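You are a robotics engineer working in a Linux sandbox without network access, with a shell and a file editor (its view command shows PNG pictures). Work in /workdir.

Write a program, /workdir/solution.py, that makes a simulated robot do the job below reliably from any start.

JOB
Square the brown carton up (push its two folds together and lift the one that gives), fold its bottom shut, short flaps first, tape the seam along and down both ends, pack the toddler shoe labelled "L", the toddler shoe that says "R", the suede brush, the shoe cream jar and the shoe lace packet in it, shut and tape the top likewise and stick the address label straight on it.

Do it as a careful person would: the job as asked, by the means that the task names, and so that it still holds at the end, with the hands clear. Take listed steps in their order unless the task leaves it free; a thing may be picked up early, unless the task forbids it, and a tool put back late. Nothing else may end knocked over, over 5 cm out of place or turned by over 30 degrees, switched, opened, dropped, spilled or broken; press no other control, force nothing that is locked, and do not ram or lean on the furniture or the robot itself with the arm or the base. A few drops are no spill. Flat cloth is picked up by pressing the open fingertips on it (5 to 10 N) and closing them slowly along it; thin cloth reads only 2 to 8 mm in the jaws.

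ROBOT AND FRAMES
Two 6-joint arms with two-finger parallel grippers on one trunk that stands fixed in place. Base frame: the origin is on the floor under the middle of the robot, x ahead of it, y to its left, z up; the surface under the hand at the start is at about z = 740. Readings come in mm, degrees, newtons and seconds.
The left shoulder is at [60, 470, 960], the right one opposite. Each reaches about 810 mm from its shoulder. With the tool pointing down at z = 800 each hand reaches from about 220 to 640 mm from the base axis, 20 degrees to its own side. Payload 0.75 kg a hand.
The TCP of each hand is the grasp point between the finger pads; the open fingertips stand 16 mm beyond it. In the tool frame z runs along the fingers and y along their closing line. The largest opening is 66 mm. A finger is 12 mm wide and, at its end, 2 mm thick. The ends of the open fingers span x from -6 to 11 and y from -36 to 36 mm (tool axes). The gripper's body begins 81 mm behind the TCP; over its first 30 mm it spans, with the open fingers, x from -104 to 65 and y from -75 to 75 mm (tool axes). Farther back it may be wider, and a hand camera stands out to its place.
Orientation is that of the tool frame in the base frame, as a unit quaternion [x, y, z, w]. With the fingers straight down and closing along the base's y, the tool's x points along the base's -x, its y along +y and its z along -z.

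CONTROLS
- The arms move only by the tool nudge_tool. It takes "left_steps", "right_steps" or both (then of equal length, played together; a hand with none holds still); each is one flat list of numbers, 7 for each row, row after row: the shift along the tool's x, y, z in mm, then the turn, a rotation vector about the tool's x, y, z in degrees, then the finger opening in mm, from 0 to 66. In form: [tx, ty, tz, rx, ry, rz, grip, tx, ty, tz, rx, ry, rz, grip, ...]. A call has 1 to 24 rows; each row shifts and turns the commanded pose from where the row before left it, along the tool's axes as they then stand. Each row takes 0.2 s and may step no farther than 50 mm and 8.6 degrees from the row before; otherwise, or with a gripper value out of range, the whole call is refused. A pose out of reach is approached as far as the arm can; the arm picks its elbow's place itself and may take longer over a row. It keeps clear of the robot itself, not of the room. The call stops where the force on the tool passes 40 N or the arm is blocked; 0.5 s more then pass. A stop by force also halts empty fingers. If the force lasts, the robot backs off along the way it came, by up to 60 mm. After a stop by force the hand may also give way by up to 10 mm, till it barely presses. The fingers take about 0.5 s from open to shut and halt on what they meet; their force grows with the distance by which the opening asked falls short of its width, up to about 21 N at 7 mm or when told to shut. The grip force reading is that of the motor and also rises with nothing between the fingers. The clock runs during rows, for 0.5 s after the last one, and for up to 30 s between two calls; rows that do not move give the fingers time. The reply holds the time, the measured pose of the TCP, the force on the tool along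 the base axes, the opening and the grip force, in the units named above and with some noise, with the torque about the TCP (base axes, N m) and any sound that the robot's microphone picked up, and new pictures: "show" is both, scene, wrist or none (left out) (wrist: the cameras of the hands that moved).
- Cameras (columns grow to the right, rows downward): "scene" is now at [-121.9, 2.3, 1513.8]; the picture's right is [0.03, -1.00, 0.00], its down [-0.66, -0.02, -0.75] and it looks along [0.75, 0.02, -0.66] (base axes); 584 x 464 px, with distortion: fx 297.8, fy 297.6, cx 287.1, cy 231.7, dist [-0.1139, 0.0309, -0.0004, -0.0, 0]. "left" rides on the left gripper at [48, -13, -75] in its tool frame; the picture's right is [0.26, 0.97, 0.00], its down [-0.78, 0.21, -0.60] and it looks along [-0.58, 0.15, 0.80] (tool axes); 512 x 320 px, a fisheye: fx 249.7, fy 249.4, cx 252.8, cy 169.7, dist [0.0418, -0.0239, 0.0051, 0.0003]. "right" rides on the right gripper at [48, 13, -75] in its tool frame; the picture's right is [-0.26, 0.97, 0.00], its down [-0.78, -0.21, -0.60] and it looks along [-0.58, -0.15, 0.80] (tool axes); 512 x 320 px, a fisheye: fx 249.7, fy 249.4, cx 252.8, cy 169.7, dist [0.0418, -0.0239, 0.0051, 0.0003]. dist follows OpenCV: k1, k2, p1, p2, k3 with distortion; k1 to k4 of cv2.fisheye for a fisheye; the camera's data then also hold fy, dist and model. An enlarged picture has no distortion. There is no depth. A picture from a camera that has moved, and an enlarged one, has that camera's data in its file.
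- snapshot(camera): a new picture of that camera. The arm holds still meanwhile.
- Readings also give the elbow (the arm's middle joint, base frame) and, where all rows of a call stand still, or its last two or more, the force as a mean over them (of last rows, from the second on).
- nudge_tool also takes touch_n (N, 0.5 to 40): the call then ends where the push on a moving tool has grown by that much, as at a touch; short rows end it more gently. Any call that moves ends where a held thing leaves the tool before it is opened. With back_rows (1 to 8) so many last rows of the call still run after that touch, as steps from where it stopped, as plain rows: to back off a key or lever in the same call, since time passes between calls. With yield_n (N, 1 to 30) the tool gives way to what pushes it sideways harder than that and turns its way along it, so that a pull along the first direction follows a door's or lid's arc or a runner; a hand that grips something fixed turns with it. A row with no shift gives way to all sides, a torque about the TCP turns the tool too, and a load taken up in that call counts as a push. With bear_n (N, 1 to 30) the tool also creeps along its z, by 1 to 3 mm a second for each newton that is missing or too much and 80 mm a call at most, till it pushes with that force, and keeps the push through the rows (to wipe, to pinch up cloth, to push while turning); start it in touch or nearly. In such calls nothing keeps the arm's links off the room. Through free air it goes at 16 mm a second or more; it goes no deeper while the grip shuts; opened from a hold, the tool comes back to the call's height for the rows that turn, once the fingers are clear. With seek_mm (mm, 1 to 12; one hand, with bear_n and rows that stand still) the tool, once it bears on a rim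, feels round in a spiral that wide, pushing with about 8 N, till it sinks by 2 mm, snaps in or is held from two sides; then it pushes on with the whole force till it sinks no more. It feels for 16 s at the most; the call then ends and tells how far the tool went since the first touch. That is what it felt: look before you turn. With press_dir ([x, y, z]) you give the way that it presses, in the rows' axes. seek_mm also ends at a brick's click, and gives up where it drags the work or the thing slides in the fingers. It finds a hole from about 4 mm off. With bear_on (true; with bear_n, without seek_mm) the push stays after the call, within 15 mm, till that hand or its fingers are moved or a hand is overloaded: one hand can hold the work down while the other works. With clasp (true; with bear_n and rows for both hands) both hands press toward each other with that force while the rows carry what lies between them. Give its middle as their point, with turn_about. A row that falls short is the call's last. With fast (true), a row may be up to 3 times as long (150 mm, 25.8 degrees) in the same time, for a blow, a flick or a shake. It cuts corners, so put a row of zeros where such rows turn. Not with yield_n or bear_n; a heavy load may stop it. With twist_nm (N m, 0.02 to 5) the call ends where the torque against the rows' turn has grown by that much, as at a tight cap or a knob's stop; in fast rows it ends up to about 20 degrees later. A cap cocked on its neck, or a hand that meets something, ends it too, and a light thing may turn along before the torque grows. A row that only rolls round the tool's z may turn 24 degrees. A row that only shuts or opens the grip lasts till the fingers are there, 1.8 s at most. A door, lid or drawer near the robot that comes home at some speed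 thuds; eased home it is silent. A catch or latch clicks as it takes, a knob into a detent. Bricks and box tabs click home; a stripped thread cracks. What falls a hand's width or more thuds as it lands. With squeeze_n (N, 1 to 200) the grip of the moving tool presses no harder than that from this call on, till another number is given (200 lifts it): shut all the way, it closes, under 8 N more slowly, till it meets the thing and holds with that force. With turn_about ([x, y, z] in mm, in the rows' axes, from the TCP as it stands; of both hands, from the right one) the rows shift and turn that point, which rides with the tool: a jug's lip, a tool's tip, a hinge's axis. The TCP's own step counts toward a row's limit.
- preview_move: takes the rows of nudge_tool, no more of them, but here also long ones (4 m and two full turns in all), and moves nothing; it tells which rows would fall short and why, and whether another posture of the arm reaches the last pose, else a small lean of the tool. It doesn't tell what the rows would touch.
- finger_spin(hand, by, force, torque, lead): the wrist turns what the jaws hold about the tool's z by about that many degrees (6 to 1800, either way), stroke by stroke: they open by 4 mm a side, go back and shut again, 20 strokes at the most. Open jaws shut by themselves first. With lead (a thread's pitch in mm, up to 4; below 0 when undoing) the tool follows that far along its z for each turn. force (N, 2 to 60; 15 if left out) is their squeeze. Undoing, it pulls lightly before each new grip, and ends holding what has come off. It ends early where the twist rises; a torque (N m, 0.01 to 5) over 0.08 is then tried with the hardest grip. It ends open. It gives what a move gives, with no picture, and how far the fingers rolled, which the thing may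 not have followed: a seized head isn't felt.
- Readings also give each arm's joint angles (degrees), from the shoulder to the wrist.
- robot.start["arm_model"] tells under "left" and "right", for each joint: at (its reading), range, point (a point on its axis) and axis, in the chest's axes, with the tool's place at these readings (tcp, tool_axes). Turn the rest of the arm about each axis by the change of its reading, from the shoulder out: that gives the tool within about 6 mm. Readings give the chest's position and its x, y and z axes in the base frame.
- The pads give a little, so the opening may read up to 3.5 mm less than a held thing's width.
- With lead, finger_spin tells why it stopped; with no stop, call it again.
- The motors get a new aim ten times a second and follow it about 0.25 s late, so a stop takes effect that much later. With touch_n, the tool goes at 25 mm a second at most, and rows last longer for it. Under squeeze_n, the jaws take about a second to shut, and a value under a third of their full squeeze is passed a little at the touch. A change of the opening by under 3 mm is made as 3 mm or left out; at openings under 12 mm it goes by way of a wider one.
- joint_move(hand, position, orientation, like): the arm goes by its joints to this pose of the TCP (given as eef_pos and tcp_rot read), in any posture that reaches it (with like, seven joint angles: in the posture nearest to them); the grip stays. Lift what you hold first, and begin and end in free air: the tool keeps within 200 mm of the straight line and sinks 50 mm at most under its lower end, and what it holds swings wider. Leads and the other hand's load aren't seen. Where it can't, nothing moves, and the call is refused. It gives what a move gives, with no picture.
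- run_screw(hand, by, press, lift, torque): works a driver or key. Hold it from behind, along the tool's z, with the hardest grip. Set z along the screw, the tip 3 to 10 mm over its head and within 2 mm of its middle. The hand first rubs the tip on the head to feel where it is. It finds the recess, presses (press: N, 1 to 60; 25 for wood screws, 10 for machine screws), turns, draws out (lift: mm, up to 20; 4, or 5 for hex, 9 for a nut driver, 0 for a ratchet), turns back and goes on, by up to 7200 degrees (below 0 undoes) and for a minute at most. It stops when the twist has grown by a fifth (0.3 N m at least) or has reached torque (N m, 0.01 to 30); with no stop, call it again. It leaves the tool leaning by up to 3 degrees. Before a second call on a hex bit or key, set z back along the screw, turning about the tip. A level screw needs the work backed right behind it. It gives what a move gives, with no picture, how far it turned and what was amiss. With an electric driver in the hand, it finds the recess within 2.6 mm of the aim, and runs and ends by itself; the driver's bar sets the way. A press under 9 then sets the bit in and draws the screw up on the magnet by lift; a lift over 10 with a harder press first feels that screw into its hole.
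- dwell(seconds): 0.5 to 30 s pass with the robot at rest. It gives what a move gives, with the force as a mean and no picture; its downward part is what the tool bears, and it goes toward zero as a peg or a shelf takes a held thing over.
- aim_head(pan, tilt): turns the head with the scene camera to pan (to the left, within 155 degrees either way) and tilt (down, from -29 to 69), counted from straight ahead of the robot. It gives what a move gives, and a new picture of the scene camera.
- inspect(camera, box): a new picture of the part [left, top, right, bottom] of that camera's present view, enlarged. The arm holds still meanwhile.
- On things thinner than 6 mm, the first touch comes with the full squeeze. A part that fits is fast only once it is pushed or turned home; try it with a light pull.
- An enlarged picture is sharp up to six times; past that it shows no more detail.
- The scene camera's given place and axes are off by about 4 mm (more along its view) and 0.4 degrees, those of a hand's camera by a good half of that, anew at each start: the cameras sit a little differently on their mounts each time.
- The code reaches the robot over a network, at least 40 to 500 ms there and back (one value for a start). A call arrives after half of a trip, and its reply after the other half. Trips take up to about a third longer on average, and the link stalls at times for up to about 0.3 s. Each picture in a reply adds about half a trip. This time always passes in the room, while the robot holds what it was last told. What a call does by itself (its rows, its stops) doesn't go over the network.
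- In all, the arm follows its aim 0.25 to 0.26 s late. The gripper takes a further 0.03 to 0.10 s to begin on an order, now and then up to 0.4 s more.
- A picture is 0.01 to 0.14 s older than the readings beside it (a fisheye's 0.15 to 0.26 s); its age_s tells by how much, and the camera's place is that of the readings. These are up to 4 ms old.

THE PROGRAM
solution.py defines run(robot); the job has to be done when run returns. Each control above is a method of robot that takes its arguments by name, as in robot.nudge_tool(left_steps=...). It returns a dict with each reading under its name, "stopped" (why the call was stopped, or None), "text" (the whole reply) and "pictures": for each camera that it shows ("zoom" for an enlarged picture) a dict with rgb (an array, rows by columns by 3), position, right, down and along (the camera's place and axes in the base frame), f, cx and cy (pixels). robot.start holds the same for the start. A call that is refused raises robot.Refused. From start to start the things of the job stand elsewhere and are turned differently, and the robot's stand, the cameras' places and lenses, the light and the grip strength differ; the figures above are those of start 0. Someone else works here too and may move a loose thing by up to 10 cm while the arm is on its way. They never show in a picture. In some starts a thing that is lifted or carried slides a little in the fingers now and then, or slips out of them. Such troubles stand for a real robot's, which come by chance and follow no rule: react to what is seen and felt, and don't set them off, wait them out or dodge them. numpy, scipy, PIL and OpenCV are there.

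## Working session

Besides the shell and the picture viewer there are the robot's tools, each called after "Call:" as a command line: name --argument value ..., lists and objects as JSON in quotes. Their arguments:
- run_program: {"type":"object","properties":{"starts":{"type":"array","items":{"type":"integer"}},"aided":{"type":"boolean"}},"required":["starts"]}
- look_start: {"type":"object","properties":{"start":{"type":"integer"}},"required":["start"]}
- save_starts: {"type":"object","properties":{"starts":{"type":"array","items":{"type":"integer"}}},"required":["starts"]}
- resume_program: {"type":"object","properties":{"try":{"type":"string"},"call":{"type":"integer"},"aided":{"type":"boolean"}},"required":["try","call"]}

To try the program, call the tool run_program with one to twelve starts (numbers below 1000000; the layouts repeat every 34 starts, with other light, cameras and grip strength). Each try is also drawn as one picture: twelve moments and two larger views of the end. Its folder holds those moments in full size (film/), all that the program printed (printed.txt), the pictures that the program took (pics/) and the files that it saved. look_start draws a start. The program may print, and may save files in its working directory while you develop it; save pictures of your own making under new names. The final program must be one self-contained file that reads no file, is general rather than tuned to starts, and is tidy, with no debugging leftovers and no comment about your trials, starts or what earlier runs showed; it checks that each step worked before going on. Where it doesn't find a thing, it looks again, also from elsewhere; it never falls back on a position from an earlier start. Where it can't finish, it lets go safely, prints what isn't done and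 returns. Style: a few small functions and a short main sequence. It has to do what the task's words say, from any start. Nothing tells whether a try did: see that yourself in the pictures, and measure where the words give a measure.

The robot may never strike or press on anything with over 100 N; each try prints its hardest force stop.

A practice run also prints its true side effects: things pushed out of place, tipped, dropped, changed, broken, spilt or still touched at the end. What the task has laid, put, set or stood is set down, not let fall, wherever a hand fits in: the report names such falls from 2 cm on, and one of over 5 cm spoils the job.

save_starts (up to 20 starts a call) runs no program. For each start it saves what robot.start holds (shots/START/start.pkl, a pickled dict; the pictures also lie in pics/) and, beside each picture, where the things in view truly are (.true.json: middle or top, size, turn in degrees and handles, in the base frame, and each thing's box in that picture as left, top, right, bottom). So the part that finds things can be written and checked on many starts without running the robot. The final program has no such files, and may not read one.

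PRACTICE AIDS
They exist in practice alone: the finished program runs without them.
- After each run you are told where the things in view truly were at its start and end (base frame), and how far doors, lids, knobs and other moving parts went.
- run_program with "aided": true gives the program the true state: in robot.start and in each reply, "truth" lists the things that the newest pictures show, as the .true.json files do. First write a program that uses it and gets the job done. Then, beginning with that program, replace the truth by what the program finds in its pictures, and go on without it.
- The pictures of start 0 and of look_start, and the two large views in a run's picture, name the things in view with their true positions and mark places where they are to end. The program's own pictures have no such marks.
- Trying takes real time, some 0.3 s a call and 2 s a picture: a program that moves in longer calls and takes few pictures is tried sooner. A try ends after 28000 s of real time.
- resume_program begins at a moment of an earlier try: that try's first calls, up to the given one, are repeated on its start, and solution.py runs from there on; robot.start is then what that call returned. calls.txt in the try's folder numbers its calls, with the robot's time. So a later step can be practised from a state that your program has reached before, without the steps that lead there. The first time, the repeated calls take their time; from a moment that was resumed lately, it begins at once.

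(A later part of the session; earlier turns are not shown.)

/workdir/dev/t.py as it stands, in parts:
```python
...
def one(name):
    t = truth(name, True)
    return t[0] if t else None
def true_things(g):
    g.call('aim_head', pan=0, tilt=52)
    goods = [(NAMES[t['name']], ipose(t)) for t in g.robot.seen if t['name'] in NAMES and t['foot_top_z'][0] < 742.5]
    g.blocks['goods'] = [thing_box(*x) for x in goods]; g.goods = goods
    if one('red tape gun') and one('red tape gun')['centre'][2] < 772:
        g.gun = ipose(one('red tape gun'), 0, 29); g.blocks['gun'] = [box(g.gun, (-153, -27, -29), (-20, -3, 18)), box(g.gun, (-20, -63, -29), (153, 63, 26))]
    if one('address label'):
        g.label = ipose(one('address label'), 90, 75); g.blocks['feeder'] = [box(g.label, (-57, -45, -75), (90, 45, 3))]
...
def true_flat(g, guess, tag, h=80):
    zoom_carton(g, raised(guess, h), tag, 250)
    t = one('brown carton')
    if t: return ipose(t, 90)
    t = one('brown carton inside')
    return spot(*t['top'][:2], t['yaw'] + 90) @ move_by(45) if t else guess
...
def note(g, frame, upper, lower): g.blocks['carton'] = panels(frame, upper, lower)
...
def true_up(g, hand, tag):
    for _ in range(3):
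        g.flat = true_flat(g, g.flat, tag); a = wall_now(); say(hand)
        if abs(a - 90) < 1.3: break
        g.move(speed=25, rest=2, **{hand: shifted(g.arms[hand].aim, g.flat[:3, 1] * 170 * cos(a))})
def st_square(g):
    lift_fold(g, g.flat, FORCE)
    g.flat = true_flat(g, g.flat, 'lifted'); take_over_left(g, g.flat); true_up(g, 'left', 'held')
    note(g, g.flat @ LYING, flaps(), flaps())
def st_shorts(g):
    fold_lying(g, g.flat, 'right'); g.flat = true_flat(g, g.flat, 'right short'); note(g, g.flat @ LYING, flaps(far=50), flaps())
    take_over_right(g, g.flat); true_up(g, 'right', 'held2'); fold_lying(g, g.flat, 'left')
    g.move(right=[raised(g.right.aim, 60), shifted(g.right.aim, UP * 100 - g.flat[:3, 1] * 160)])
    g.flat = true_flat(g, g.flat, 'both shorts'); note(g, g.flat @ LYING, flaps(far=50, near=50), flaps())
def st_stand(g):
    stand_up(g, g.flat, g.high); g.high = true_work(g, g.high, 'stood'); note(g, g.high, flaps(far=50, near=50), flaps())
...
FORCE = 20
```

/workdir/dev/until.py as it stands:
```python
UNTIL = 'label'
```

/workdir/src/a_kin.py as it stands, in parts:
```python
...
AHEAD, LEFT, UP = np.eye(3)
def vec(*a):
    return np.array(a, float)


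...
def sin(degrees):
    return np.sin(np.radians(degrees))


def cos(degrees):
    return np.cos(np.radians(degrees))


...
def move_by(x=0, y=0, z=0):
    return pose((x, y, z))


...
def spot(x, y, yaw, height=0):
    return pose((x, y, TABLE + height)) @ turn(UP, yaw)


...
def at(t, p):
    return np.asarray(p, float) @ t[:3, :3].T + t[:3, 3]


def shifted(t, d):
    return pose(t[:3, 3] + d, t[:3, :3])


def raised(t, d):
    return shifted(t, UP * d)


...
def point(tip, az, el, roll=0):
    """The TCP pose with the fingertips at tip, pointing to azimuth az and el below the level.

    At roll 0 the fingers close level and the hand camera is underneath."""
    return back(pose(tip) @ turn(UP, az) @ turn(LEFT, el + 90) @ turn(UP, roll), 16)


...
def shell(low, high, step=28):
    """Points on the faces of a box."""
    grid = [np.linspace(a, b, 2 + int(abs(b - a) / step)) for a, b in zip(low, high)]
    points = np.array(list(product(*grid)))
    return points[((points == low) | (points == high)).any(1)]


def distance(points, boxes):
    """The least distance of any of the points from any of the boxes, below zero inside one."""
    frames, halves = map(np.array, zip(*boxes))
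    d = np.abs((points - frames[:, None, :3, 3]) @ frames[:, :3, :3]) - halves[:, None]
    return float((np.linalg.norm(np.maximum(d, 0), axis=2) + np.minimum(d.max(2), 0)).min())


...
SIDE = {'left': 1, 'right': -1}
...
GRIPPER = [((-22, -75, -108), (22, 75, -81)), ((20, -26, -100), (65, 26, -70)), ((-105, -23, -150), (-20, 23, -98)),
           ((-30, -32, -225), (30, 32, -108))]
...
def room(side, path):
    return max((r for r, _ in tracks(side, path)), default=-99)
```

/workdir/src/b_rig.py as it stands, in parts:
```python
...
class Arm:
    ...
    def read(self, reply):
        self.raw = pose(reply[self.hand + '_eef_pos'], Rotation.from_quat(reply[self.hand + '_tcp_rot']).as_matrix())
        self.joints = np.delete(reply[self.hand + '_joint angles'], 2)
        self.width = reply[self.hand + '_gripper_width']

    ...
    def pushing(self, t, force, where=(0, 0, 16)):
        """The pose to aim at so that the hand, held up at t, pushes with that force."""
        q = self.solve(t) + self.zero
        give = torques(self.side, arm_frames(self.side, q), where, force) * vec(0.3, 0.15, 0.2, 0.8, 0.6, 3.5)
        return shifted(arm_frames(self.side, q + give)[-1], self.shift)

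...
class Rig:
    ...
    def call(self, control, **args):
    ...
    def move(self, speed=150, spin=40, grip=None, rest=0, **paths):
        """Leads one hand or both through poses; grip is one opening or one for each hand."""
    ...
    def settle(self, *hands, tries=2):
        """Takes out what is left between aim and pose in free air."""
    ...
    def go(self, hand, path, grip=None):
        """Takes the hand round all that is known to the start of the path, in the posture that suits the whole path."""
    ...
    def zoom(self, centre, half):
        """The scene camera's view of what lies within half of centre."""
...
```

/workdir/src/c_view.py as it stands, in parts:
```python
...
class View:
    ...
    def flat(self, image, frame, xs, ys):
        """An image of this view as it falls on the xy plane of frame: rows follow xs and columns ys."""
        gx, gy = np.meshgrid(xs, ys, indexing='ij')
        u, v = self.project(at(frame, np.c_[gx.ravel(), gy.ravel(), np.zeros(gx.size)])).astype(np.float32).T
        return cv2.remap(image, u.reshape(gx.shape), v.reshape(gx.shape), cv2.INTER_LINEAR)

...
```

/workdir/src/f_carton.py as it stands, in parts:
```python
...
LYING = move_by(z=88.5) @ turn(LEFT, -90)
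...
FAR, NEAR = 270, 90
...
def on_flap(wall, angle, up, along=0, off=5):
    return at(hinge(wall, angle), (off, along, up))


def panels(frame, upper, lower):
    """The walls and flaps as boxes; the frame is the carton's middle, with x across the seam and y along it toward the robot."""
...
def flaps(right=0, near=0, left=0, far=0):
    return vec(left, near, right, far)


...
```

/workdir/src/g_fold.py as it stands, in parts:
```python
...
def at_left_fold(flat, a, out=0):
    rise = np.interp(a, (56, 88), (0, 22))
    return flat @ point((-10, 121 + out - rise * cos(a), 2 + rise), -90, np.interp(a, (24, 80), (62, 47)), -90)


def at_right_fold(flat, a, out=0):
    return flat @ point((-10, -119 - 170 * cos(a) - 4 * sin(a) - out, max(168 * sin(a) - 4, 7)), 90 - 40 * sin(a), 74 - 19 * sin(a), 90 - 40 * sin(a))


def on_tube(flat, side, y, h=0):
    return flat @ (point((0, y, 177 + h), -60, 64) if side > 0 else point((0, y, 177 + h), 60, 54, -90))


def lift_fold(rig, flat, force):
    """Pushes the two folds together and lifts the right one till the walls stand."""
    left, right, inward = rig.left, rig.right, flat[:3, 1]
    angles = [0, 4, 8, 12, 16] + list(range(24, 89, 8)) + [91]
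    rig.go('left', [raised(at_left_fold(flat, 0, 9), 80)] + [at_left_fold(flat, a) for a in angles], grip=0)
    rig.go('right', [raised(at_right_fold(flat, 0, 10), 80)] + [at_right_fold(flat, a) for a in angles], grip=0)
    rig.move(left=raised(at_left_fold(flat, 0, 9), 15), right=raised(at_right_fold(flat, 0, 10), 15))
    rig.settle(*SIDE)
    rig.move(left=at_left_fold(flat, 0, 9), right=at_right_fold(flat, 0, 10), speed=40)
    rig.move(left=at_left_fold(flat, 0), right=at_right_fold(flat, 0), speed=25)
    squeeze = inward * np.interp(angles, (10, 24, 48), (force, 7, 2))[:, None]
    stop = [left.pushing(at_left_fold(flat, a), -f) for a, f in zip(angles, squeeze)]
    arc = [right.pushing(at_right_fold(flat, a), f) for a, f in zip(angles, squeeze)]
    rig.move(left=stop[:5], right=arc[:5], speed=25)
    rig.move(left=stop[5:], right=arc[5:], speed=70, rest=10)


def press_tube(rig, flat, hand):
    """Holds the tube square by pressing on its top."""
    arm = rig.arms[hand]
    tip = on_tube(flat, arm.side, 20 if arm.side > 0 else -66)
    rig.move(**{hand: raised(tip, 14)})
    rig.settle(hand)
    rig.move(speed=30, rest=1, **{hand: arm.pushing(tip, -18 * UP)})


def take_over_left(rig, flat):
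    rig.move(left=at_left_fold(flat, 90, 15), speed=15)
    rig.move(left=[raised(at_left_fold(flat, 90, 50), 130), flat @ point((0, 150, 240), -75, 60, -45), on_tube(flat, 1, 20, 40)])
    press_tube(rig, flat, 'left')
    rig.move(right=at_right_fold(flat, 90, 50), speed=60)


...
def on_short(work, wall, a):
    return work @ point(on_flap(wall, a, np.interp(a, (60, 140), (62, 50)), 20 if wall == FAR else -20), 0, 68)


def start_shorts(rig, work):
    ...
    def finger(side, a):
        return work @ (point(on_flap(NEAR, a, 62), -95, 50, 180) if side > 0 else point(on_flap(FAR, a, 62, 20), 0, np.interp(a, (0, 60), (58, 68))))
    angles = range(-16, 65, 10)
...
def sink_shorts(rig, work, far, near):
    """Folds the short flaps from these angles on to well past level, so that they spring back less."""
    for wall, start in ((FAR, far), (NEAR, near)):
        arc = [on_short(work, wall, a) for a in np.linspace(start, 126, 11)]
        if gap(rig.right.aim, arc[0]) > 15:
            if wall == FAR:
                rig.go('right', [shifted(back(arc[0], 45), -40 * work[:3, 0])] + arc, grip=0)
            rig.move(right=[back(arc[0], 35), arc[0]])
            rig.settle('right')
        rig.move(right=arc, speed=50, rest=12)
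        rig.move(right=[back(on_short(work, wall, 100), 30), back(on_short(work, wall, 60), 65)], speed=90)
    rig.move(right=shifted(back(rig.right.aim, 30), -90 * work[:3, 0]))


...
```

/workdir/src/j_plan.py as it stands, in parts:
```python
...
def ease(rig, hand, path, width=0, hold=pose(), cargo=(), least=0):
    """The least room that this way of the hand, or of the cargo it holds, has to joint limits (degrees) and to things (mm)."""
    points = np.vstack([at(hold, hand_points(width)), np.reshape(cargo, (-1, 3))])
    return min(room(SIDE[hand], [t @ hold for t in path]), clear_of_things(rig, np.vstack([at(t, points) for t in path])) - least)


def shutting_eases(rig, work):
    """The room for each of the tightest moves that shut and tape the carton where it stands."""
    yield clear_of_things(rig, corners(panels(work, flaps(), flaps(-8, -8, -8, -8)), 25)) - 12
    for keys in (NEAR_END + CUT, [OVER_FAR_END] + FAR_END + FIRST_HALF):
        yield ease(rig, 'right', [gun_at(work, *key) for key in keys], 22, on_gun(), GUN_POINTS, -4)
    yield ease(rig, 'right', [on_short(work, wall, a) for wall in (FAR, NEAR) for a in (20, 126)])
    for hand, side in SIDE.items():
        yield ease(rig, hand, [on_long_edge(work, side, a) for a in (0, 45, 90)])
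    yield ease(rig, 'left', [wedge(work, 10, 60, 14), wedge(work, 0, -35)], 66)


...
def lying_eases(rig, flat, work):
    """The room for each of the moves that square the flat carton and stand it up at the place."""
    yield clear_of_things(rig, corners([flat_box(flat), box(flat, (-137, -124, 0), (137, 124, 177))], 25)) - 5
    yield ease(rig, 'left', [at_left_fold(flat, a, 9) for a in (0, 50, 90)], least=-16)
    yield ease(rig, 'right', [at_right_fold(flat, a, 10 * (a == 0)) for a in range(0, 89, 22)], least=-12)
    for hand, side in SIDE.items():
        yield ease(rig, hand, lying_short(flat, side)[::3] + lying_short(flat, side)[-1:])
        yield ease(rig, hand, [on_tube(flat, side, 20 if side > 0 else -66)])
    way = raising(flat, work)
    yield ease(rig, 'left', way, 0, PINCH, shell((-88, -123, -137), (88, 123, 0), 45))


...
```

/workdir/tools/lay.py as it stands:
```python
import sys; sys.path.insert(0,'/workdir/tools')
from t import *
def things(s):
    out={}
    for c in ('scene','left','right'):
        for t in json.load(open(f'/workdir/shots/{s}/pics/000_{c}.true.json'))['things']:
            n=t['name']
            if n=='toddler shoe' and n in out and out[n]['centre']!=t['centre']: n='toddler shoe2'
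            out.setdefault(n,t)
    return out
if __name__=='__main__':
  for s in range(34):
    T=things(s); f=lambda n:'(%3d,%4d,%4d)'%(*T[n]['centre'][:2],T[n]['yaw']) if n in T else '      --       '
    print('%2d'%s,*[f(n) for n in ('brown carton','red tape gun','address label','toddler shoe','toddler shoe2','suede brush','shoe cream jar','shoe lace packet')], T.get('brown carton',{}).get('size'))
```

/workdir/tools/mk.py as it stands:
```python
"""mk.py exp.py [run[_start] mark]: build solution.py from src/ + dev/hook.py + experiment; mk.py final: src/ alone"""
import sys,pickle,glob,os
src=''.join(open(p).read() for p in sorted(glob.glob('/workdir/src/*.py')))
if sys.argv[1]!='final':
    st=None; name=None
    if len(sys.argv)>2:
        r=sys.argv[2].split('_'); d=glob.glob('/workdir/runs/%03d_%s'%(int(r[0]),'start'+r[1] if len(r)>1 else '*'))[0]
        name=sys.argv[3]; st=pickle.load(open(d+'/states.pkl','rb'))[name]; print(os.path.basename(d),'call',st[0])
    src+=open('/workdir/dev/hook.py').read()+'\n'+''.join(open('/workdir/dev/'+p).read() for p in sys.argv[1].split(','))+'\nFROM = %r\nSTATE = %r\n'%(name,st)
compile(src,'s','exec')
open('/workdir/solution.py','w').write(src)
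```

```bash
cd /workdir && cat > /tmp/a.py <<'E'
exec(open('/workdir/tools/col2.py').read().split("if __name__")[0])
BODY=np.vstack([shell(*p,12) for p in GRIPPER]); res=[]
Ws=[spot(375,-10,62,137),spot(375,20,62,137),spot(375,50,62,137),spot(375,-40,62,137)]
for wall,n in ((FAR,'far'),(NEAR,'near')):
  res=[]
  for t0,az,el0,el,roll,up in product((25,40),(-45,-30,-15,0),(40,48,56),(56,62,68),(0,-45,-90),(50,60)):
    A=(35,60,80,100,122)
    way=lambda W:[W@point(on_flap(wall,a,np.interp(a,(60,120),(66,up)),t0 if wall==FAR else -t0),az,np.interp(a,(35,110),(el0,el)),roll) for a in A]
    W=Ws[0]; w=way(W)
    c=min(distance(at(t,BODY),panels(W,flaps(**dict(dict(far=85,near=50),**{n:a})),flaps())) for t,a in zip(w[::-1],A[::-1]))
    if c<10: continue
    r=[room(-1,way(W)) for W in Ws]
    res.append((min(c,r[1]+5),c,(t0,az,el0,el,roll,up),np.round(r).astype(int).tolist()))
  print(n)
  for r in sorted(res,key=lambda r:-r[0])[:12]: print(np.round(r[:2]),*r[2:])
E
time python3 /tmp/a.py; python3 tools/lay.py | cut -c1-110 | head -40
```

```text
far
[16. 16.] (40, -30, 56, 68, 0, 60) [27, 15, -3, 36]
[16. 16.] (40, -30, 56, 68, 0, 50) [25, 13, -5, 35]
[15. 15.] (40, 0, 56, 68, 0, 60) [28, 17, 2, 36]
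[15. 15.] (40, 0, 56, 68, 0, 50) [26, 15, -1, 35]
[13. 13.] (40, -30, 56, 62, 0, 50) [32, 22, 9, 39]
[13. 13.] (40, -30, 56, 62, 0, 60) [32, 22, 9, 39]
[12. 12.] (25, -45, 56, 68, -45, 50) [27, 16, -1, 37]
[12. 12.] (40, -30, 56, 68, -45, 50) [25, 13, -5, 35]
[12. 12.] (40, -30, 56, 62, -45, 50) [32, 22, 9, 39]
[12. 12.] (40, -15, 56, 68, -45, 60) [28, 18, 2, 37]
[12. 12.] (40, -15, 56, 68, -45, 50) [27, 16, 0, 36]
[12. 12.] (40, -15, 56, 68, 0, 60) [28, 18, 2, 37]
near
[17. 17.] (40, -45, 48, 62, -90, 50) [28, 14, -9, 37]
[17. 17.] (40, -45, 48, 62, -45, 50) [28, 14, -9, 37]
[16. 16.] (40, -30, 56, 68, 0, 60) [29, 16, -4, 38]
[16. 16.] (40, -30, 56, 68, 0, 50) [28, 15, -7, 38]
[16. 16.] (40, -30, 56, 68, -45, 50) [28, 15, -7, 38]
[15. 15.] (40, -45, 40, 62, -90, 50) [28, 14, -9, 37]
[15. 15.] (40, -45, 40, 62, -90, 60) [29, 16, -6, 37]
[15. 15.] (40, -45, 48, 62, -90, 60) [29, 16, -6, 37]
[15. 15.] (40, -45, 48, 56, -90, 50) [31, 18, -2, 39]
[15. 15.] (40, -45, 48, 62, 0, 50) [28, 14, -9, 37]
[15. 15.] (40, 0, 56, 68, 0, 60) [34, 23, 8, 39]
[15. 15.] (40, 0, 56, 68, 0, 50) [33, 22, 6, 39]
 0       --              --              --        (495, 393,  10) (397, 305,  -2) (623, 498, 156) (760, 372, 
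 1 (491,  50, -90)       --        (561,-500, -90) (421, 335,   0) (442, 242,-177) (556, 344,   0) (688, 317,-
 2 (345,  90, -76)       --        (431,-477, -77) (372, 405, -15) (340, 291, -21) (561, 193, 132) (507, 426, 
 3 (425,  62, -85)       --        (584,-511,-126) (529, 390, -32) (398, 285,  -4) (543, 228, 167) (646, 190, 
 4 (379,  73, -84)       --        (438,-505, -74) (437, 442,  31) (357, 272,  12) (537, 288, -42) (568, 185, 
 5       --        (455,-198,   5) (511,-350, -90) (371, 485,   0) (508, 403,  88) (619, 366,-153) (494, 570, 
 6 (395,  34,-105)       --        (557,-560,-104) (336, 232,  -6) (511, 263,   8) (564,  72,  70) (409, 382,-
 7 (441, 200, -90) (455,-198,   5) (511,-350, -90) (371, 485,   0) (330, 391, -23) (506, 379,-109) (595, 498,-
 8 (491, 150, -90) (505,-248,   5) (561,-400, -90) (421, 435,   0) (421, 345,   0) (459, 537,-103) (709, 463, 
 9       --        (505,-248,   5) (561,-400, -90) (421, 435,   0) (421, 345,   0) (604, 336,  19) (395, 525, 
10 (441,   0, -90)       --        (511,-550, -90) (371, 285,   0) (371, 195,   0) (623, 100,  63) (675, 202, 
11 (491, 150, -90)       --        (561,-400, -90) (421, 435,   0) (628, 525,  92) (641, 346, -95) (717, 429,-
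12 (441, 100, -90) (455,-298,   5) (511,-450, -90) (371, 385,   0) (669, 396, -71) (504, 267, -34) (558, 453, 
13 (441, 150, -90)       --        (511,-400, -90) (371, 435,   0) (371, 345,   0) (600, 522, -69) (493, 466, 
14       --        (455,-298,   5) (511,-450, -90) (371, 385,   0) (524, 276,  19) (663, 342, -45) (418, 470,-
15 (421,  76, -75)       --        (551,-480, -88) (454, 350,  -2) (429, 449,  -6) (308, 328,-126) (618, 338, 
16 (389,  16, -92)       --        (558,-518,-120) (383, 346, -19) (383, 211, 157) (559, 191,-104) (645, 308,-
17 (487, 167, -83) (587,-212,  -2) (565,-377, -82) (471, 487, -13) (789, 499,-165) (712, 225,-114) (647, 489, 
18       --              --        (444,-560, -98) (316, 316,  21) (344, 214,  -2) (655, 150, 149) (483, 209,-
19       --              --        (414,-578, -99) (366, 306,  -3) (350, 192, -10) (627, 211, -73) (625, 339, 
20 (476, 123, -86)       --        (386,-451, -82) (401, 458,   1) (411, 307, -12) (598, 312,  35) (542, 537, 
21 (334,  26, -93)       --        (435,-533,-111) (320, 361, -11) (432, 228, -20) (583, 221,  65) (586, 415, 
22 (406,  71, -89)       --        (602,-538, -60) (349, 369,  -9) (366, 276,   0) (504, 261,-102) (492, 434, 
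23 (441, 100, -90) (455,-298,   5) (511,-450, -90) (371, 385,   0) (371, 295,   0) (659, 282,-126) (436, 478, 
24       --              --        (567,-492, -66) (394, 437,   9) (393, 271,  -8) (624, 122,  85) (644, 299, 
25 (422,  32, -79)       --        (427,-526, -96) (366, 342,   8) (395, 237,-166) (477, 441,  47) (713, 240, 
26 (372, 187, -74)       --        (547,-385, -77) (338, 497,  13) (432, 395,  12) (608, 415,-145) (506, 504, 
27 (290, 147, -79) (418,-230,  12) (556,-433, -81) (334, 442,   8) (390, 352,  10) (433, 541, -50) (569, 262, 
28       --        (474,-173,  -8) (524,-363,-122) (440, 502, -11) (339, 399,   8) (439, 605, 167) (321, 572, 
29       --        (456,-154,  -1) (394,-378,-116) (348, 482, -11) (586, 264,  94) (485, 428, 140) (406, 583, 
30 (441, 100, -90)       --        (511,-450, -90) (371, 385,   0) (319, 288, -24) (505, 342,  87) (602, 464,-
31 (349, 162, -75)       --        (613,-485, -57) (356, 356,   7) (528, 272,   4) (695, 306,  32) (345, 466,-
32 (412, 116, -66)       --        (496,-479, -86) (350, 399,  28) (371, 295,   0) (608, 399, -96) (527, 351, 
33       --        (455,-298,   5) (511,-450, -90) (371, 385,   0) (371, 295,   0) (554, 350, -65) (624, 152, 
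real	0m9.419s
user	0m7.012s
sys	0m0.720s
```

```bash
cd /workdir && python3 - <<'E'
p='src/g_fold.py'; s=open(p).read()
a=s.index("def at_right_fold"); b=s.index("PINCH =")
s=s[:a]+'''def at_right_fold(flat, a, out=0):
    """The open right hand with its lower fingertip on the fold, the wall raised by a."""
    tip = (-10, -118 - 170 * cos(a) - 5.5 * sin(a) - out, max(168 * sin(a) - 4, 7))
    return flat @ point(tip, 90 - 40 * sin(a), 74 - 19 * sin(a), 90 - 40 * sin(a)) @ move_by(y=30)


def on_tube(flat, h=0):
    return flat @ point((0, 20, 177 + h), -60, 64)


def lift_fold(rig, flat, force):
    """Pushes the two folds together and lifts the right one; the right hand ends astride the corner, pressing the tube down."""
    left, right, inward = rig.left, rig.right, flat[:3, 1]
    angles = [0, 4, 8, 12, 16] + list(range(24, 89, 8)) + [90]
    rig.go('left', [raised(at_left_fold(flat, 0, 9), 80)] + [at_left_fold(flat, a) for a in angles], grip=0)
    rig.go('right', [raised(at_right_fold(flat, 0, 10), 80)] + [at_right_fold(flat, a) for a in angles], grip=60)
    rig.move(left=raised(at_left_fold(flat, 0, 9), 15), right=raised(at_right_fold(flat, 0, 10), 15))
    rig.settle(*SIDE)
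    rig.move(left=at_left_fold(flat, 0, 9), right=at_right_fold(flat, 0, 10), speed=40)
    rig.move(left=at_left_fold(flat, 0), right=at_right_fold(flat, 0), speed=25)
    squeeze = inward * np.interp(angles, (10, 24, 48), (force, 7, 1.5))[:, None]
    stop = [left.pushing(at_left_fold(flat, a), -f) for a, f in zip(angles, squeeze)]
    arc = [right.pushing(at_right_fold(flat, a), f) for a, f in zip(angles, squeeze)]
    rig.move(left=stop[:5], right=arc[:5], speed=25)
    rig.move(left=stop[5:], right=arc[5:], speed=70)
    astride = raised(at_right_fold(flat, 90), -13)
    rig.move(right=[astride, right.pushing(astride, inward - 17 * UP, (0, 30, 16))], speed=30, rest=1)
    rig.move(left=[at_left_fold(flat, 90, 20), raised(at_left_fold(flat, 90, 70), 120)])


def take_over(rig, flat):
    """The left hand presses the tube down and frees the right one."""
    rig.go('left', [on_tube(flat, 70), on_tube(flat)], grip=0)
    rig.move(left=on_tube(flat, 14))
    rig.settle('left')
    rig.move(left=rig.left.pushing(on_tube(flat), -16 * UP), speed=30, rest=1)
    rig.move(right=[raised(at_right_fold(flat, 90, 12), 10), raised(at_right_fold(flat, 90, 110), 40)], speed=80)


def lying_short(flat, side):
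    """The way of a fingertip that folds a short bottom flap of the lying tube."""
    tips = [(at(LYING, on_flap(90 * side, a, np.interp(a, (30, 105), (66, 60)), 25 * side, 6)), a) for a in range(-15, 106, 10)]
    arc = [flat @ point(tip, -side * np.interp(a, (0, 105), (85, 56)), 17, -30 * side) for tip, a in tips]
    return [shifted(arc[0], flat[:3, 1] * 40 * side + UP * 50)] + arc


def fold_lying(rig, flat, hand):
    way = lying_short(flat, SIDE[hand])
    rig.go(hand, way, grip=0)
    rig.move(**{hand: way[1]})
    rig.settle(hand)
    rig.move(speed=55, rest=8, **{hand: way[2:]})
    rig.move(**{hand: [way[8], way[4], way[2], shifted(way[2], flat[:3, 1] * 60 * SIDE[hand] + UP * 140)]})


'''+s[b:]
s=s.replace('''    return work @ point(on_flap(wall, a, np.interp(a, (60, 140), (62, 50)), 20 if wall == FAR else -20), 0, 68)''',
'''    return work @ point(on_flap(wall, a, np.interp(a, (60, 120), (66, 58)), 40 if wall == FAR else -40), -10, np.interp(a, (35, 110), (56, 68)))''')
s=s.replace("else point(on_flap(FAR, a, 62, 20), 0, np.interp(a, (0, 60), (58, 68))))","else point(on_flap(FAR, a, 66, 40), -10, np.interp(a, (35, 110), (56, 68))))")
s=s.replace("np.linspace(start, 126, 11)","np.linspace(start, 124, 11)")
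open(p,'w').write(s)
p='src/j_plan.py'; s=open(p).read()
s=s.replace("for a in range(0, 89, 22)], least=-12)","for a in range(0, 89, 22)], 60, least=-12)")
s=s.replace("        yield ease(rig, hand, [on_tube(flat, side, 20 if side > 0 else -66)])\n","    yield ease(rig, 'left', [on_tube(flat)])\n")
s=s.replace("for a in (20, 126)])","for a in (30, 70, 124)])")
open(p,'w').write(s)
p='dev/t.py'; s=open(p).read()
a=s.index("def st_square"); b=s.index("def st_stand")
s=s[:a]+'''def st_square(g):
    lift_fold(g, g.flat, FORCE); true_up(g, 'right', 'held')
    note(g, g.flat @ LYING, flaps(), flaps())
def st_shorts(g):
    fold_lying(g, g.flat, 'left'); g.flat = true_flat(g, g.flat, 'left short'); note(g, g.flat @ LYING, flaps(near=50), flaps())
    take_over(g, g.flat); true_up(g, 'left', 'held2'); fold_lying(g, g.flat, 'right')
    g.move(left=[on_tube(g.flat, 50), shifted(on_tube(g.flat, 70), g.flat[:3, 1] * 160 - g.flat[:3, 0] * 80)])
    g.flat = true_flat(g, g.flat, 'both shorts'); note(g, g.flat @ LYING, flaps(far=50, near=50), flaps())
'''+s[b:]
s=s.replace("def true_things(g):\n    g.call('aim_head', pan=0, tilt=52)\n","def true_things(g):\n    g.call('aim_head', pan=0, tilt=52)\n    if not one('red tape gun') or not one('address label'):\n        seen = g.robot.seen; g.zoom(vec(480, -330, 770), 260); g.robot.seen = seen + [t for t in g.robot.seen if t['name'] not in [x['name'] for x in seen]]\n")
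open(p,'w').write(s)
E
python3 tools/col2.py; python3 tools/w2.py 12 27 6 29 5 28 26 18 19 17 0 2
```

```text
lying 1 rail 19(leftU@105) cam 28(rightU@105) motor 24(nearW@105) fing -1(nearW@105)
lying -1 rail 19(leftU@105) cam 28(rightU@105) motor 24(farW@105) fing -1(farW@105)
sink far cam 11(rightU@80) motor 23(leftU@120) fing 0(farU@30)
sink near cam 11(rightU@80) motor 23(leftU@120) fing 0(nearU@20)
wedge rail 19(rightU@-20) cam 7(leftU@-10) motor 25(rightU@-20) fing 0(nearU@-20)
right long rail 22(rightU@90) cam -1(rightW@90) fing -1(farU@90)
left long rail 0(leftU@90) motor 4(leftW@90) wrist 12(leftW@90) fing -1(leftU@50)
pinch cam 8(leftU@0) fing 18(leftU@0)
12 (441 100 0) -> = 0:brush 5 3:shoe 1 6:brush 4 | W (375 5 62)  | U (375 5 62) 0:q5 8
27 (290 147 11) -> (415 147 10) 0:jar 6 2:gun -12 3:shoe2 0 6:stand 8 | W (375 5 58)  | U (375 5 62) 0:q5 6 4:sing 10/placard 2
6 (395 34 -15) -> (385 34 -5) 0:gun 11 1:shoe -8 3:shoe -6 4:stand -2 6:stand 7 | W (375 -10 58) 0: | U (375 -10 62) 0:q5 7/shoe2 5
29 (425 200 5) -> = 0:shoe2 0 2:gun -18 3:shoe 4 6:shoe2 0 | W (355 50 66) 0:gun 10 3:straight 8 | U (375 50 70) 2: 3:stand 2 5:straight 6
5 (441 200 0) -> = 0:brush 8 3:shoe 1 6:brush 8 | W (375 35 62)  | U (375 35 62) 0:q5 6
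28 (471 221 -8) -> (385 206 -5) 3:shoe2 -6 4:stand -2 6:stand 7 | W (365 35 62) 0: 1:straight 8 | U (375 35 62) 0:q5 7
26 (372 187 16) -> (430 187 10)  | W (375 20 66)  | U (375 20 62) 
18 (450 6 0) -> (430 -24 15) 0:gun 10 2:gun -11 3:shoe2 1 6:straight 6 | W (375 5 62)  | U (375 -40 62) 0:q5 9/jar 3 4:sing 7 8:straight 8
19 (430 -10 -10) -> (400 -10 10) 0:gun 13 2:gun -11 3:shoe2 -3 6:straight 13/shoe2 6 | W (375 -10 62)  | U (375 -25 62) 4:sing 8
17 (487 167 7) -> =  | W (375 5 62)  | U (375 5 62) 0:q5 8
0 (464 94 0) -> (415 64 5) 3:shoe2 8 6:stand 7 | W (375 5 62)  | U (375 5 62) 0:q5 8
2 (345 90 14) -> (415 75 15) 0:brush 3 2:gun -6 3:stand -4 | W (375 5 62)  | U (375 5 62) 0:q5 8
```

```bash
cd /workdir && python3 - <<'E'
p='src/g_fold.py'; s=open(p).read()
a=s.index("    tips = [(at(LYING"); b=s.index("def fold_lying")
s=s[:a]+'''    def finger(a):
        tip = on_flap(90 * side, a, np.interp(a, (30, 105), (66, 60)), side * np.interp(a, (15, 85), (-10, 25)), 6)
        return flat @ point(at(LYING, tip), -side * np.interp(a, (0, 105), (80, 56)), np.interp(a, (15, 85), (28, 17)), -30 * side)
    return [shifted(finger(-15), flat[:3, 1] * 40 * side + UP * 50)] + [finger(a) for a in range(-15, 106, 10)]


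'''+s[b:]
open(p,'w').write(s)
E
python3 tools/col2.py | head -2; python3 tools/w2.py 12 27 6 29 5 28 | cut -d'|' -f1; python3 tools/mk.py t.py,until.py
```

```text
lying 1 rail 19(leftU@105) cam 28(rightU@105) motor 24(nearW@105) fing -1(nearW@105)
lying -1 rail 19(leftU@105) cam 28(rightU@105) motor 24(farW@105) fing -1(farW@105)
12 (441 100 0) -> (430 100 -10)  
27 (290 147 11) -> (415 147 10) 0:jar 6 2:gun -12 3:shoe2 0 6:stand 8 
6 (395 34 -15) -> = 0:brush -3 3:shoe -12 4:stand -13 6:brush 0 
29 (425 200 5) -> (400 215 0) 6:stand 7 
5 (441 200 0) -> (430 200 -5)  
28 (471 221 -8) -> (415 191 0) 0:gun 10 3:shoe2 1 6:stand 7 
```

Call:
run_program --starts '[12,27,6,17]' --aided true

```text
start 12: the program ran to its end; ended at 233 s after 123 calls; force stops 1, the hardest at 40 N; side effects: pc carton front bottom is still touched; picture: runs/070_start12/film.png
truly, at the start (base frame, mm): brown carton middle [441.0, 100.0, 742.0], turned -90.0 degrees; toddler shoe middle [371.0, 385.0, 762.0], turned 0.0 degrees; brown carton inside top [396.0, 100.0, 828.0], turned -90.0 degrees; toddler shoe middle [669.0, 396.0, 762.0], turned -71.0 degrees; suede brush middle [504.0, 267.0, 754.0], turned -34.0 degrees; shoe cream jar middle [558.0, 453.0, 759.0], turned -73.0 degrees; shoe lace packet middle [606.0, 263.0, 751.0], turned -88.0 degrees; address label middle [511.0, -450.0, 815.0], turned -90.0 degrees; brown carton back bottom flap middle [347.0, -70.0, 752.0], turned to 0.0 degrees (shut 90.0, open 0.0); brown carton back wall middle [441.0, -70.0, 752.0], turned to 178.0 degrees (shut 90.0, open 0.0); brown carton front bottom flap middle [347.0, 100.0, 742.0], turned to 0.0 degrees (shut 90.0, open 0.0); brown carton back top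 flap middle [535.0, -70.0, 752.0], turned to 0.0 degrees (shut 90.0, open 0.0); brown carton left bottom flap middle [351.0, 135.0, 749.0], turned to 0.0 degrees (shut 90.0, open 0.0); brown carton left wall middle [441.0, 135.0, 749.0], turned to 2.0 degrees (shut 90.0, open 0.0); red tape gun middle [455.0, -298.0, 769.0], turned 5.0 degrees; brown carton front top flap middle [535.0, 100.0, 742.0], turned to 0.0 degrees (shut 90.0, open 0.0)
truly, at the end (base frame, mm): brown carton middle [310.0, -22.0, 876.0], turned -16.0 degrees; toddler shoe middle [371.0, 385.0, 762.0], turned 0.0 degrees; brown carton inside top [333.0, 62.0, 921.0], turned -16.0 degrees; toddler shoe middle [669.0, 396.0, 762.0], turned -71.0 degrees; suede brush middle [504.0, 267.0, 754.0], turned -34.0 degrees; shoe cream jar middle [558.0, 453.0, 759.0], turned -73.0 degrees; shoe lace packet middle [606.0, 263.0, 751.0], turned -88.0 degrees; address label middle [511.0, -450.0, 815.0], turned -90.0 degrees; brown carton right bottom flap middle [419.0, 39.0, 946.0], turned to 57.5 degrees (shut 90.0, open 0.0); brown carton front bottom flap middle [312.0, -16.0, 970.0], turned to 7.4 degrees (shut 90.0, open 0.0); brown carton back bottom flap middle [363.0, 145.0, 970.0], turned to -1.3 degrees (shut 90.0, open 0.0); brown carton right wall middle [454.0, 29.0, 876.0], turned to 87.9 degrees (shut 90.0, open 0.0); brown carton left bottom flap middle [260.0, 81.0, 925.0], turned to 87.3 degrees (shut 90.0, open 0.0); brown carton back wall middle [362.0, 144.0, 876.0], turned to 92.1 degrees (shut 90.0, open 0.0); brown carton right top flap middle [453.0, 28.0, 786.0], turned to 0.0 degrees (shut 90.0, open 0.0); brown carton left wall middle [219.0, 94.0, 876.0], turned to 87.9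 degrees (shut 90.0, open 0.0)
truly, parts that move: brown carton back bottom flap turns from 90 (shut) to 0 (open) degrees: 0 at the start, -2.9 to 0.3 on the way, -1.3 at the end; brown carton back wall turns from 90 (shut) to 0 (open) degrees: 178 at the start, 83.5 to 178 on the way, 92.1 at the end; brown carton front bottom flap turns from 90 (shut) to 0 (open) degrees: 0 at the start, -3.8 to 10.4 on the way, 7.4 at the end; brown carton back top flap turns from 90 (shut) to 0 (open) degrees: 0 at the start, -0.8 to 2.4 on the way, 0.5 at the end; brown carton left bottom flap turns from 90 (shut) to 0 (open) degrees: 0 at the start, 0 to 94.1 on the way, 87.3 at the end; brown carton left wall turns from 90 (shut) to 0 (open) degrees: 2 at the start, 2 to 96.5 on the way, 87.9 at the end; brown carton front top flap turns from 90 (shut) to 0 (open) degrees: 0 at the start, -7.8 to 5.9 on the way, -7.8 at the end; brown carton left top flap turns from 90 (shut) to 0 (open) degrees: 0 at the start, 0 to 0 on the way, 0 at the end

start 27: the program ran to its end; ended at 110 s after 54 calls; force stops 0; side effects: none; picture: runs/070_start27/film.png
truly, at the start (base frame, mm): brown carton middle [290.0, 147.0, 742.0], turned -79.0 degrees; toddler shoe middle [334.0, 442.0, 762.0], turned 8.0 degrees; brown carton inside top [246.0, 138.0, 828.0], turned -79.0 degrees; toddler shoe middle [390.0, 352.0, 762.0], turned 10.0 degrees; suede brush middle [433.0, 541.0, 754.0], turned -50.0 degrees; shoe cream jar middle [569.0, 262.0, 759.0], turned 17.0 degrees; shoe lace packet middle [618.0, 419.0, 751.0], turned 128.0 degrees; address label middle [556.0, -433.0, 815.0], turned -81.0 degrees; brown carton back wall middle [323.0, -20.0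, 752.0], turned to 178.0 degrees (shut 90.0, open 0.0); brown carton back top flap middle [415.0, -2.0, 752.0], turned to 0.0 degrees (shut 90.0, open 0.0); brown carton back bottom flap middle [231.0, -38.0, 752.0], turned to 0.0 degrees (shut 90.0, open 0.0); brown carton front top flap middle [382.0, 165.0, 742.0], turned to 0.0 degrees (shut 90.0, open 0.0); brown carton left wall middle [283.0, 181.0, 749.0], turned to 2.0 degrees (shut 90.0, open 0.0); brown carton left top flap middle [371.0, 199.0, 749.0], turned to 0.0 degrees (shut 90.0, open 0.0); brown carton front bottom flap middle [198.0, 129.0, 742.0], turned to 0.0 degrees (shut 90.0, open 0.0); red tape gun middle [418.0, -230.0, 769.0], turned 12.0 degrees
truly, at the end (base frame, mm): brown carton middle [394.0, 135.0, 742.0], turned -83.0 degrees; toddler shoe middle [334.0, 442.0, 762.0], turned 8.0 degrees; brown carton inside top [350.0, 129.0, 828.0], turned -83.0 degrees; toddler shoe middle [390.0, 352.0, 762.0], turned 10.0 degrees; suede brush middle [433.0, 541.0, 754.0], turned -50.0 degrees; shoe cream jar middle [569.0, 262.0, 759.0], turned 17.0 degrees; shoe lace packet middle [618.0, 419.0, 751.0], turned 128.0 degrees; address label middle [556.0, -433.0, 815.0], turned -81.0 degrees; brown carton back wall middle [414.0, -34.0, 752.0], turned to 178.0 degrees (shut 90.0, open 0.0); brown carton back bottom flap middle [321.0, -45.0, 752.0], turned to 0.0 degrees (shut 90.0, open 0.0); brown carton right bottom flap middle [329.0, -80.0, 745.0], turned to 0.0 degrees (shut 90.0, open 0.0); brown carton front bottom flap middle [301.0, 124.0, 742.0], turned to 0.1 degrees (shut 90.0, open 0.0); brown carton left wall middle [390.0, 169.0, 749.0], turned to 2.0 degrees (shut 90.0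, open 0.0); brown carton back top flap middle [507.0, -23.0, 752.0], turned to 0.0 degrees (shut 90.0, open 0.0); brown carton left bottom flap middle [301.0, 159.0, 749.0], turned to 0.0 degrees (shut 90.0, open 0.0); brown carton front top flap middle [488.0, 145.0, 742.0], turned to 0.0 degrees (shut 90.0, open 0.0)
truly, parts that move: brown carton back wall turns from 90 (shut) to 0 (open) degrees: 178 at the start, 178 to 178 on the way, 178 at the end; brown carton back top flap turns from 90 (shut) to 0 (open) degrees: 0 at the start, 0 to 0 on the way, 0 at the end; brown carton back bottom flap turns from 90 (shut) to 0 (open) degrees: 0 at the start, 0 to 0 on the way, 0 at the end; brown carton front top flap turns from 90 (shut) to 0 (open) degrees: 0 at the start, 0 to 0 on the way, 0 at the end; brown carton left wall turns from 90 (shut) to 0 (open) degrees: 2 at the start, 2 to 2 on the way, 2 at the end; brown carton left top flap turns from 90 (shut) to 0 (open) degrees: 0 at the start, 0 to 0 on the way, 0 at the end; brown carton front bottom flap turns from 90 (shut) to 0 (open) degrees: 0 at the start, 0 to 0.1 on the way, 0.1 at the end; brown carton left bottom flap turns from 90 (shut) to 0 (open) degrees: 0 at the start, 0 to 0 on the way, 0 at the end

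start 6: the program ran to its end; ended at 91 s after 54 calls; force stops 1, the hardest at 40 N; side effects: pc carton right is still touched; pc carton back is still touched; pc carton left is still touched; picture: runs/070_start6/film.png
truly, at the start (base frame, mm): brown carton middle [395.0, 34.0, 742.0], turned -105.0 degrees; toddler shoe middle [336.0, 232.0, 762.0], turned -6.0 degrees; brown carton inside top [352.0, 46.0, 828.0], turned -105.0 degrees; toddler shoe middle [511.0, 263.0, 762.0], turned 8.0 degrees; suede brush middle [564.0, 72.0, 754.0], turned 70.0 degrees; shoe cream jar middle [409.0, 382.0, 759.0], turned -106.0 degrees; shoe lace packet middle [690.0, 264.0, 751.0], turned 150.0 degrees; address label middle [557.0, -560.0, 815.0], turned -104.0 degrees; brown carton back bottom flap middle [261.0, -106.0, 752.0], turned to 0.0 degrees (shut 90.0, open 0.0); brown carton left bottom flap middle [317.0, 91.0, 749.0], turned to 0.0 degrees (shut 90.0, open 0.0); brown carton left wall middle [404.0, 68.0, 749.0], turned to 2.0 degrees (shut 90.0, open 0.0); brown carton back wall middle [352.0, -130.0, 752.0], turned to 178.0 degrees (shut 90.0, open 0.0); brown carton front bottom flap middle [304.0, 58.0, 742.0], turned to 0.0 degrees (shut 90.0, open 0.0); brown carton left top flap middle [491.0, 45.0, 749.0], turned to 0.0 degrees (shut 90.0, open 0.0); brown carton back top flap middle [442.0, -154.0, 752.0], turned to 0.0 degrees (shut 90.0, open 0.0); brown carton front top flap middle [486.0, 11.0, 742.0], turned to 0.0 degrees (shut 90.0, open 0.0)
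truly, at the end (base frame, mm): brown carton middle [388.0, 19.0, 742.0], turned -91.0 degrees; toddler shoe middle [336.0, 232.0, 762.0], turned -6.0 degrees; brown carton inside top [343.0, 19.0, 829.0], turned -91.0 degrees; toddler shoe middle [511.0, 263.0, 762.0], turned 8.0 degrees; suede brush middle [565.0, 72.0, 754.0], turned 71.0 degrees; shoe cream jar middle [409.0, 382.0, 759.0], turned -106.0 degrees; shoe lace packet middle [690.0, 264.0, 751.0], turned 150.0 degrees; address label middle [557.0, -560.0, 815.0], turned -104.0 degrees; brown carton left wall middle [389.0, 144.0, 829.0], turned to 92.1 degrees (shut 90.0, open 0.0); brown carton left bottom flap middle [300.0, 145.0, 829.0], turned to 0.0 degrees (shut 90.0, open 0.0); brown carton back wall middle [388.0, 25.0, 915.0], turned to 87.9 degrees (shut 90.0, open 0.0); brown carton left top flap middle [479.0, 143.0, 829.0], turned to 0.0 degrees (shut 90.0, open 0.0); brown carton right wall middle [386.0, -100.0, 829.0], turned to 92.1 degrees (shut 90.0, open 0.0); brown carton back bottom flap middle [294.0, 27.0, 915.0], turned to 0.0 degrees (shut 90.0, open 0.0); brown carton right bottom flap middle [296.0, -99.0, 829.0], turned to 0.0 degrees (shut 90.0, open 0.0); brown carton back top flap middle [482.0, 24.0, 915.0], turned to 0.0 degrees (shut 90.0, open 0.0)
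truly, parts that move: brown carton back bottom flap turns from 90 (shut) to 0 (open) degrees: 0 at the start, 0 to 0 on the way, 0 at the end; brown carton left bottom flap turns from 90 (shut) to 0 (open) degrees: 0 at the start, 0 to 0 on the way, 0 at the end; brown carton left wall turns from 90 (shut) to 0 (open) degrees: 2 at the start, 2 to 98 on the way, 92.1 at the end; brown carton back wall turns from 90 (shut) to 0 (open) degrees: 178 at the start, 82 to 178 on the way, 87.9 at the end; brown carton front bottom flap turns from 90 (shut) to 0 (open) degrees: 0 at the start, 0 to 0.2 on the way, 0.2 at the end; brown carton left top flap turns from 90 (shut) to 0 (open) degrees: 0 at the start, 0 to 0 on the way, 0 at the end; brown carton back top flap turns from 90 (shut) to 0 (open) degrees: 0 at the start, 0 to 0 on the way, 0 at the end; brown carton front top flap turns from 90 (shut) to 0 (open) degrees: 0 at the start, 0 to 0 on the way, 0 at the end

start 17: the program ran to its end; ended at 217 s after 120 calls; force stops 1, the hardest at 40 N; side effects: pc carton front bottom is still touched; picture: runs/070_start17/film.png
truly, at the start (base frame, mm): brown carton middle [487.0, 167.0, 742.0], turned -83.0 degrees; toddler shoe middle [471.0, 487.0, 762.0], turned -13.0 degrees; brown carton inside top [442.0, 162.0, 828.0], turned -83.0 degrees; toddler shoe middle [789.0, 499.0, 762.0], turned -165.0 degrees; suede brush middle [712.0, 225.0, 754.0], turned -114.0 degrees; shoe cream jar middle [647.0, 489.0, 759.0], turned 27.0 degrees; shoe lace packet middle [510.0, 348.0, 751.0], turned -4.0 degrees; address label middle [565.0, -377.0, 815.0], turned -82.0 degrees; brown carton back bottom flap middle [415.0, -13.0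, 752.0], turned to 0.0 degrees (shut 90.0, open 0.0); brown carton back wall middle [508.0, -1.0, 752.0], turned to 178.0 degrees (shut 90.0, open 0.0); brown carton front bottom flap middle [393.0, 155.0, 742.0], turned to 0.0 degrees (shut 90.0, open 0.0); brown carton left bottom flap middle [393.0, 191.0, 749.0], turned to 0.0 degrees (shut 90.0, open 0.0); brown carton back top flap middle [601.0, 11.0, 752.0], turned to 0.0 degrees (shut 90.0, open 0.0); brown carton left wall middle [482.0, 202.0, 749.0], turned to 2.0 degrees (shut 90.0, open 0.0); red tape gun middle [587.0, -212.0, 769.0], turned -2.0 degrees; brown carton left top flap middle [571.0, 213.0, 749.0], turned to 0.0 degrees (shut 90.0, open 0.0)
truly, at the end (base frame, mm): brown carton middle [302.0, 23.0, 875.0], turned -31.0 degrees; toddler shoe middle [471.0, 487.0, 762.0], turned -13.0 degrees; brown carton inside top [347.0, 97.0, 919.0], turned -31.0 degrees; toddler shoe middle [789.0, 499.0, 762.0], turned -165.0 degrees; suede brush middle [712.0, 225.0, 754.0], turned -114.0 degrees; shoe cream jar middle [647.0, 489.0, 759.0], turned 27.0 degrees; shoe lace packet middle [510.0, 348.0, 751.0], turned -4.0 degrees; address label middle [565.0, -377.0, 815.0], turned -82.0 degrees; brown carton right bottom flap middle [420.0, 54.0, 942.0], turned to 60.3 degrees (shut 90.0, open 0.0); brown carton front bottom flap middle [305.0, 27.0, 969.0], turned to 5.1 degrees (shut 90.0, open 0.0); brown carton right wall middle [452.0, 34.0, 874.0], turned to 89.6 degrees (shut 90.0, open 0.0); brown carton back bottom flap middle [394.0, 173.0, 967.0], turned to -1.4 degrees (shut 90.0, open 0.0); brown carton left bottom flap middle [277.0, 140.0, 939.0], turned to 66.1 degrees (shut 90.0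, open 0.0); brown carton back wall middle [393.0, 171.0, 873.0], turned to 90.3 degrees (shut 90.0, open 0.0); brown carton right top flap middle [452.0, 32.0, 784.0], turned to -1.3 degrees (shut 90.0, open 0.0); brown carton left wall middle [243.0, 160.0, 874.0], turned to 89.7 degrees (shut 90.0, open 0.0)
truly, parts that move: brown carton back bottom flap turns from 90 (shut) to 0 (open) degrees: 0 at the start, -8.6 to 0.1 on the way, -1.4 at the end; brown carton back wall turns from 90 (shut) to 0 (open) degrees: 178 at the start, 85.2 to 178 on the way, 90.3 at the end; brown carton front bottom flap turns from 90 (shut) to 0 (open) degrees: 0 at the start, -8.7 to 5.3 on the way, 5.1 at the end; brown carton left bottom flap turns from 90 (shut) to 0 (open) degrees: 0 at the start, 0 to 93.9 on the way, 66.1 at the end; brown carton back top flap turns from 90 (shut) to 0 (open) degrees: 0 at the start, -0.1 to 5.3 on the way, 1.2 at the end; brown carton left wall turns from 90 (shut) to 0 (open) degrees: 2 at the start, 2 to 94.8 on the way, 89.7 at the end; brown carton left top flap turns from 90 (shut) to 0 (open) degrees: 0 at the start, 0 to 0 on the way, 0 at the end; brown carton front top flap turns from 90 (shut) to 0 (open) degrees: 0 at the start, -13 to 5.4 on the way, -13 at the end
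```

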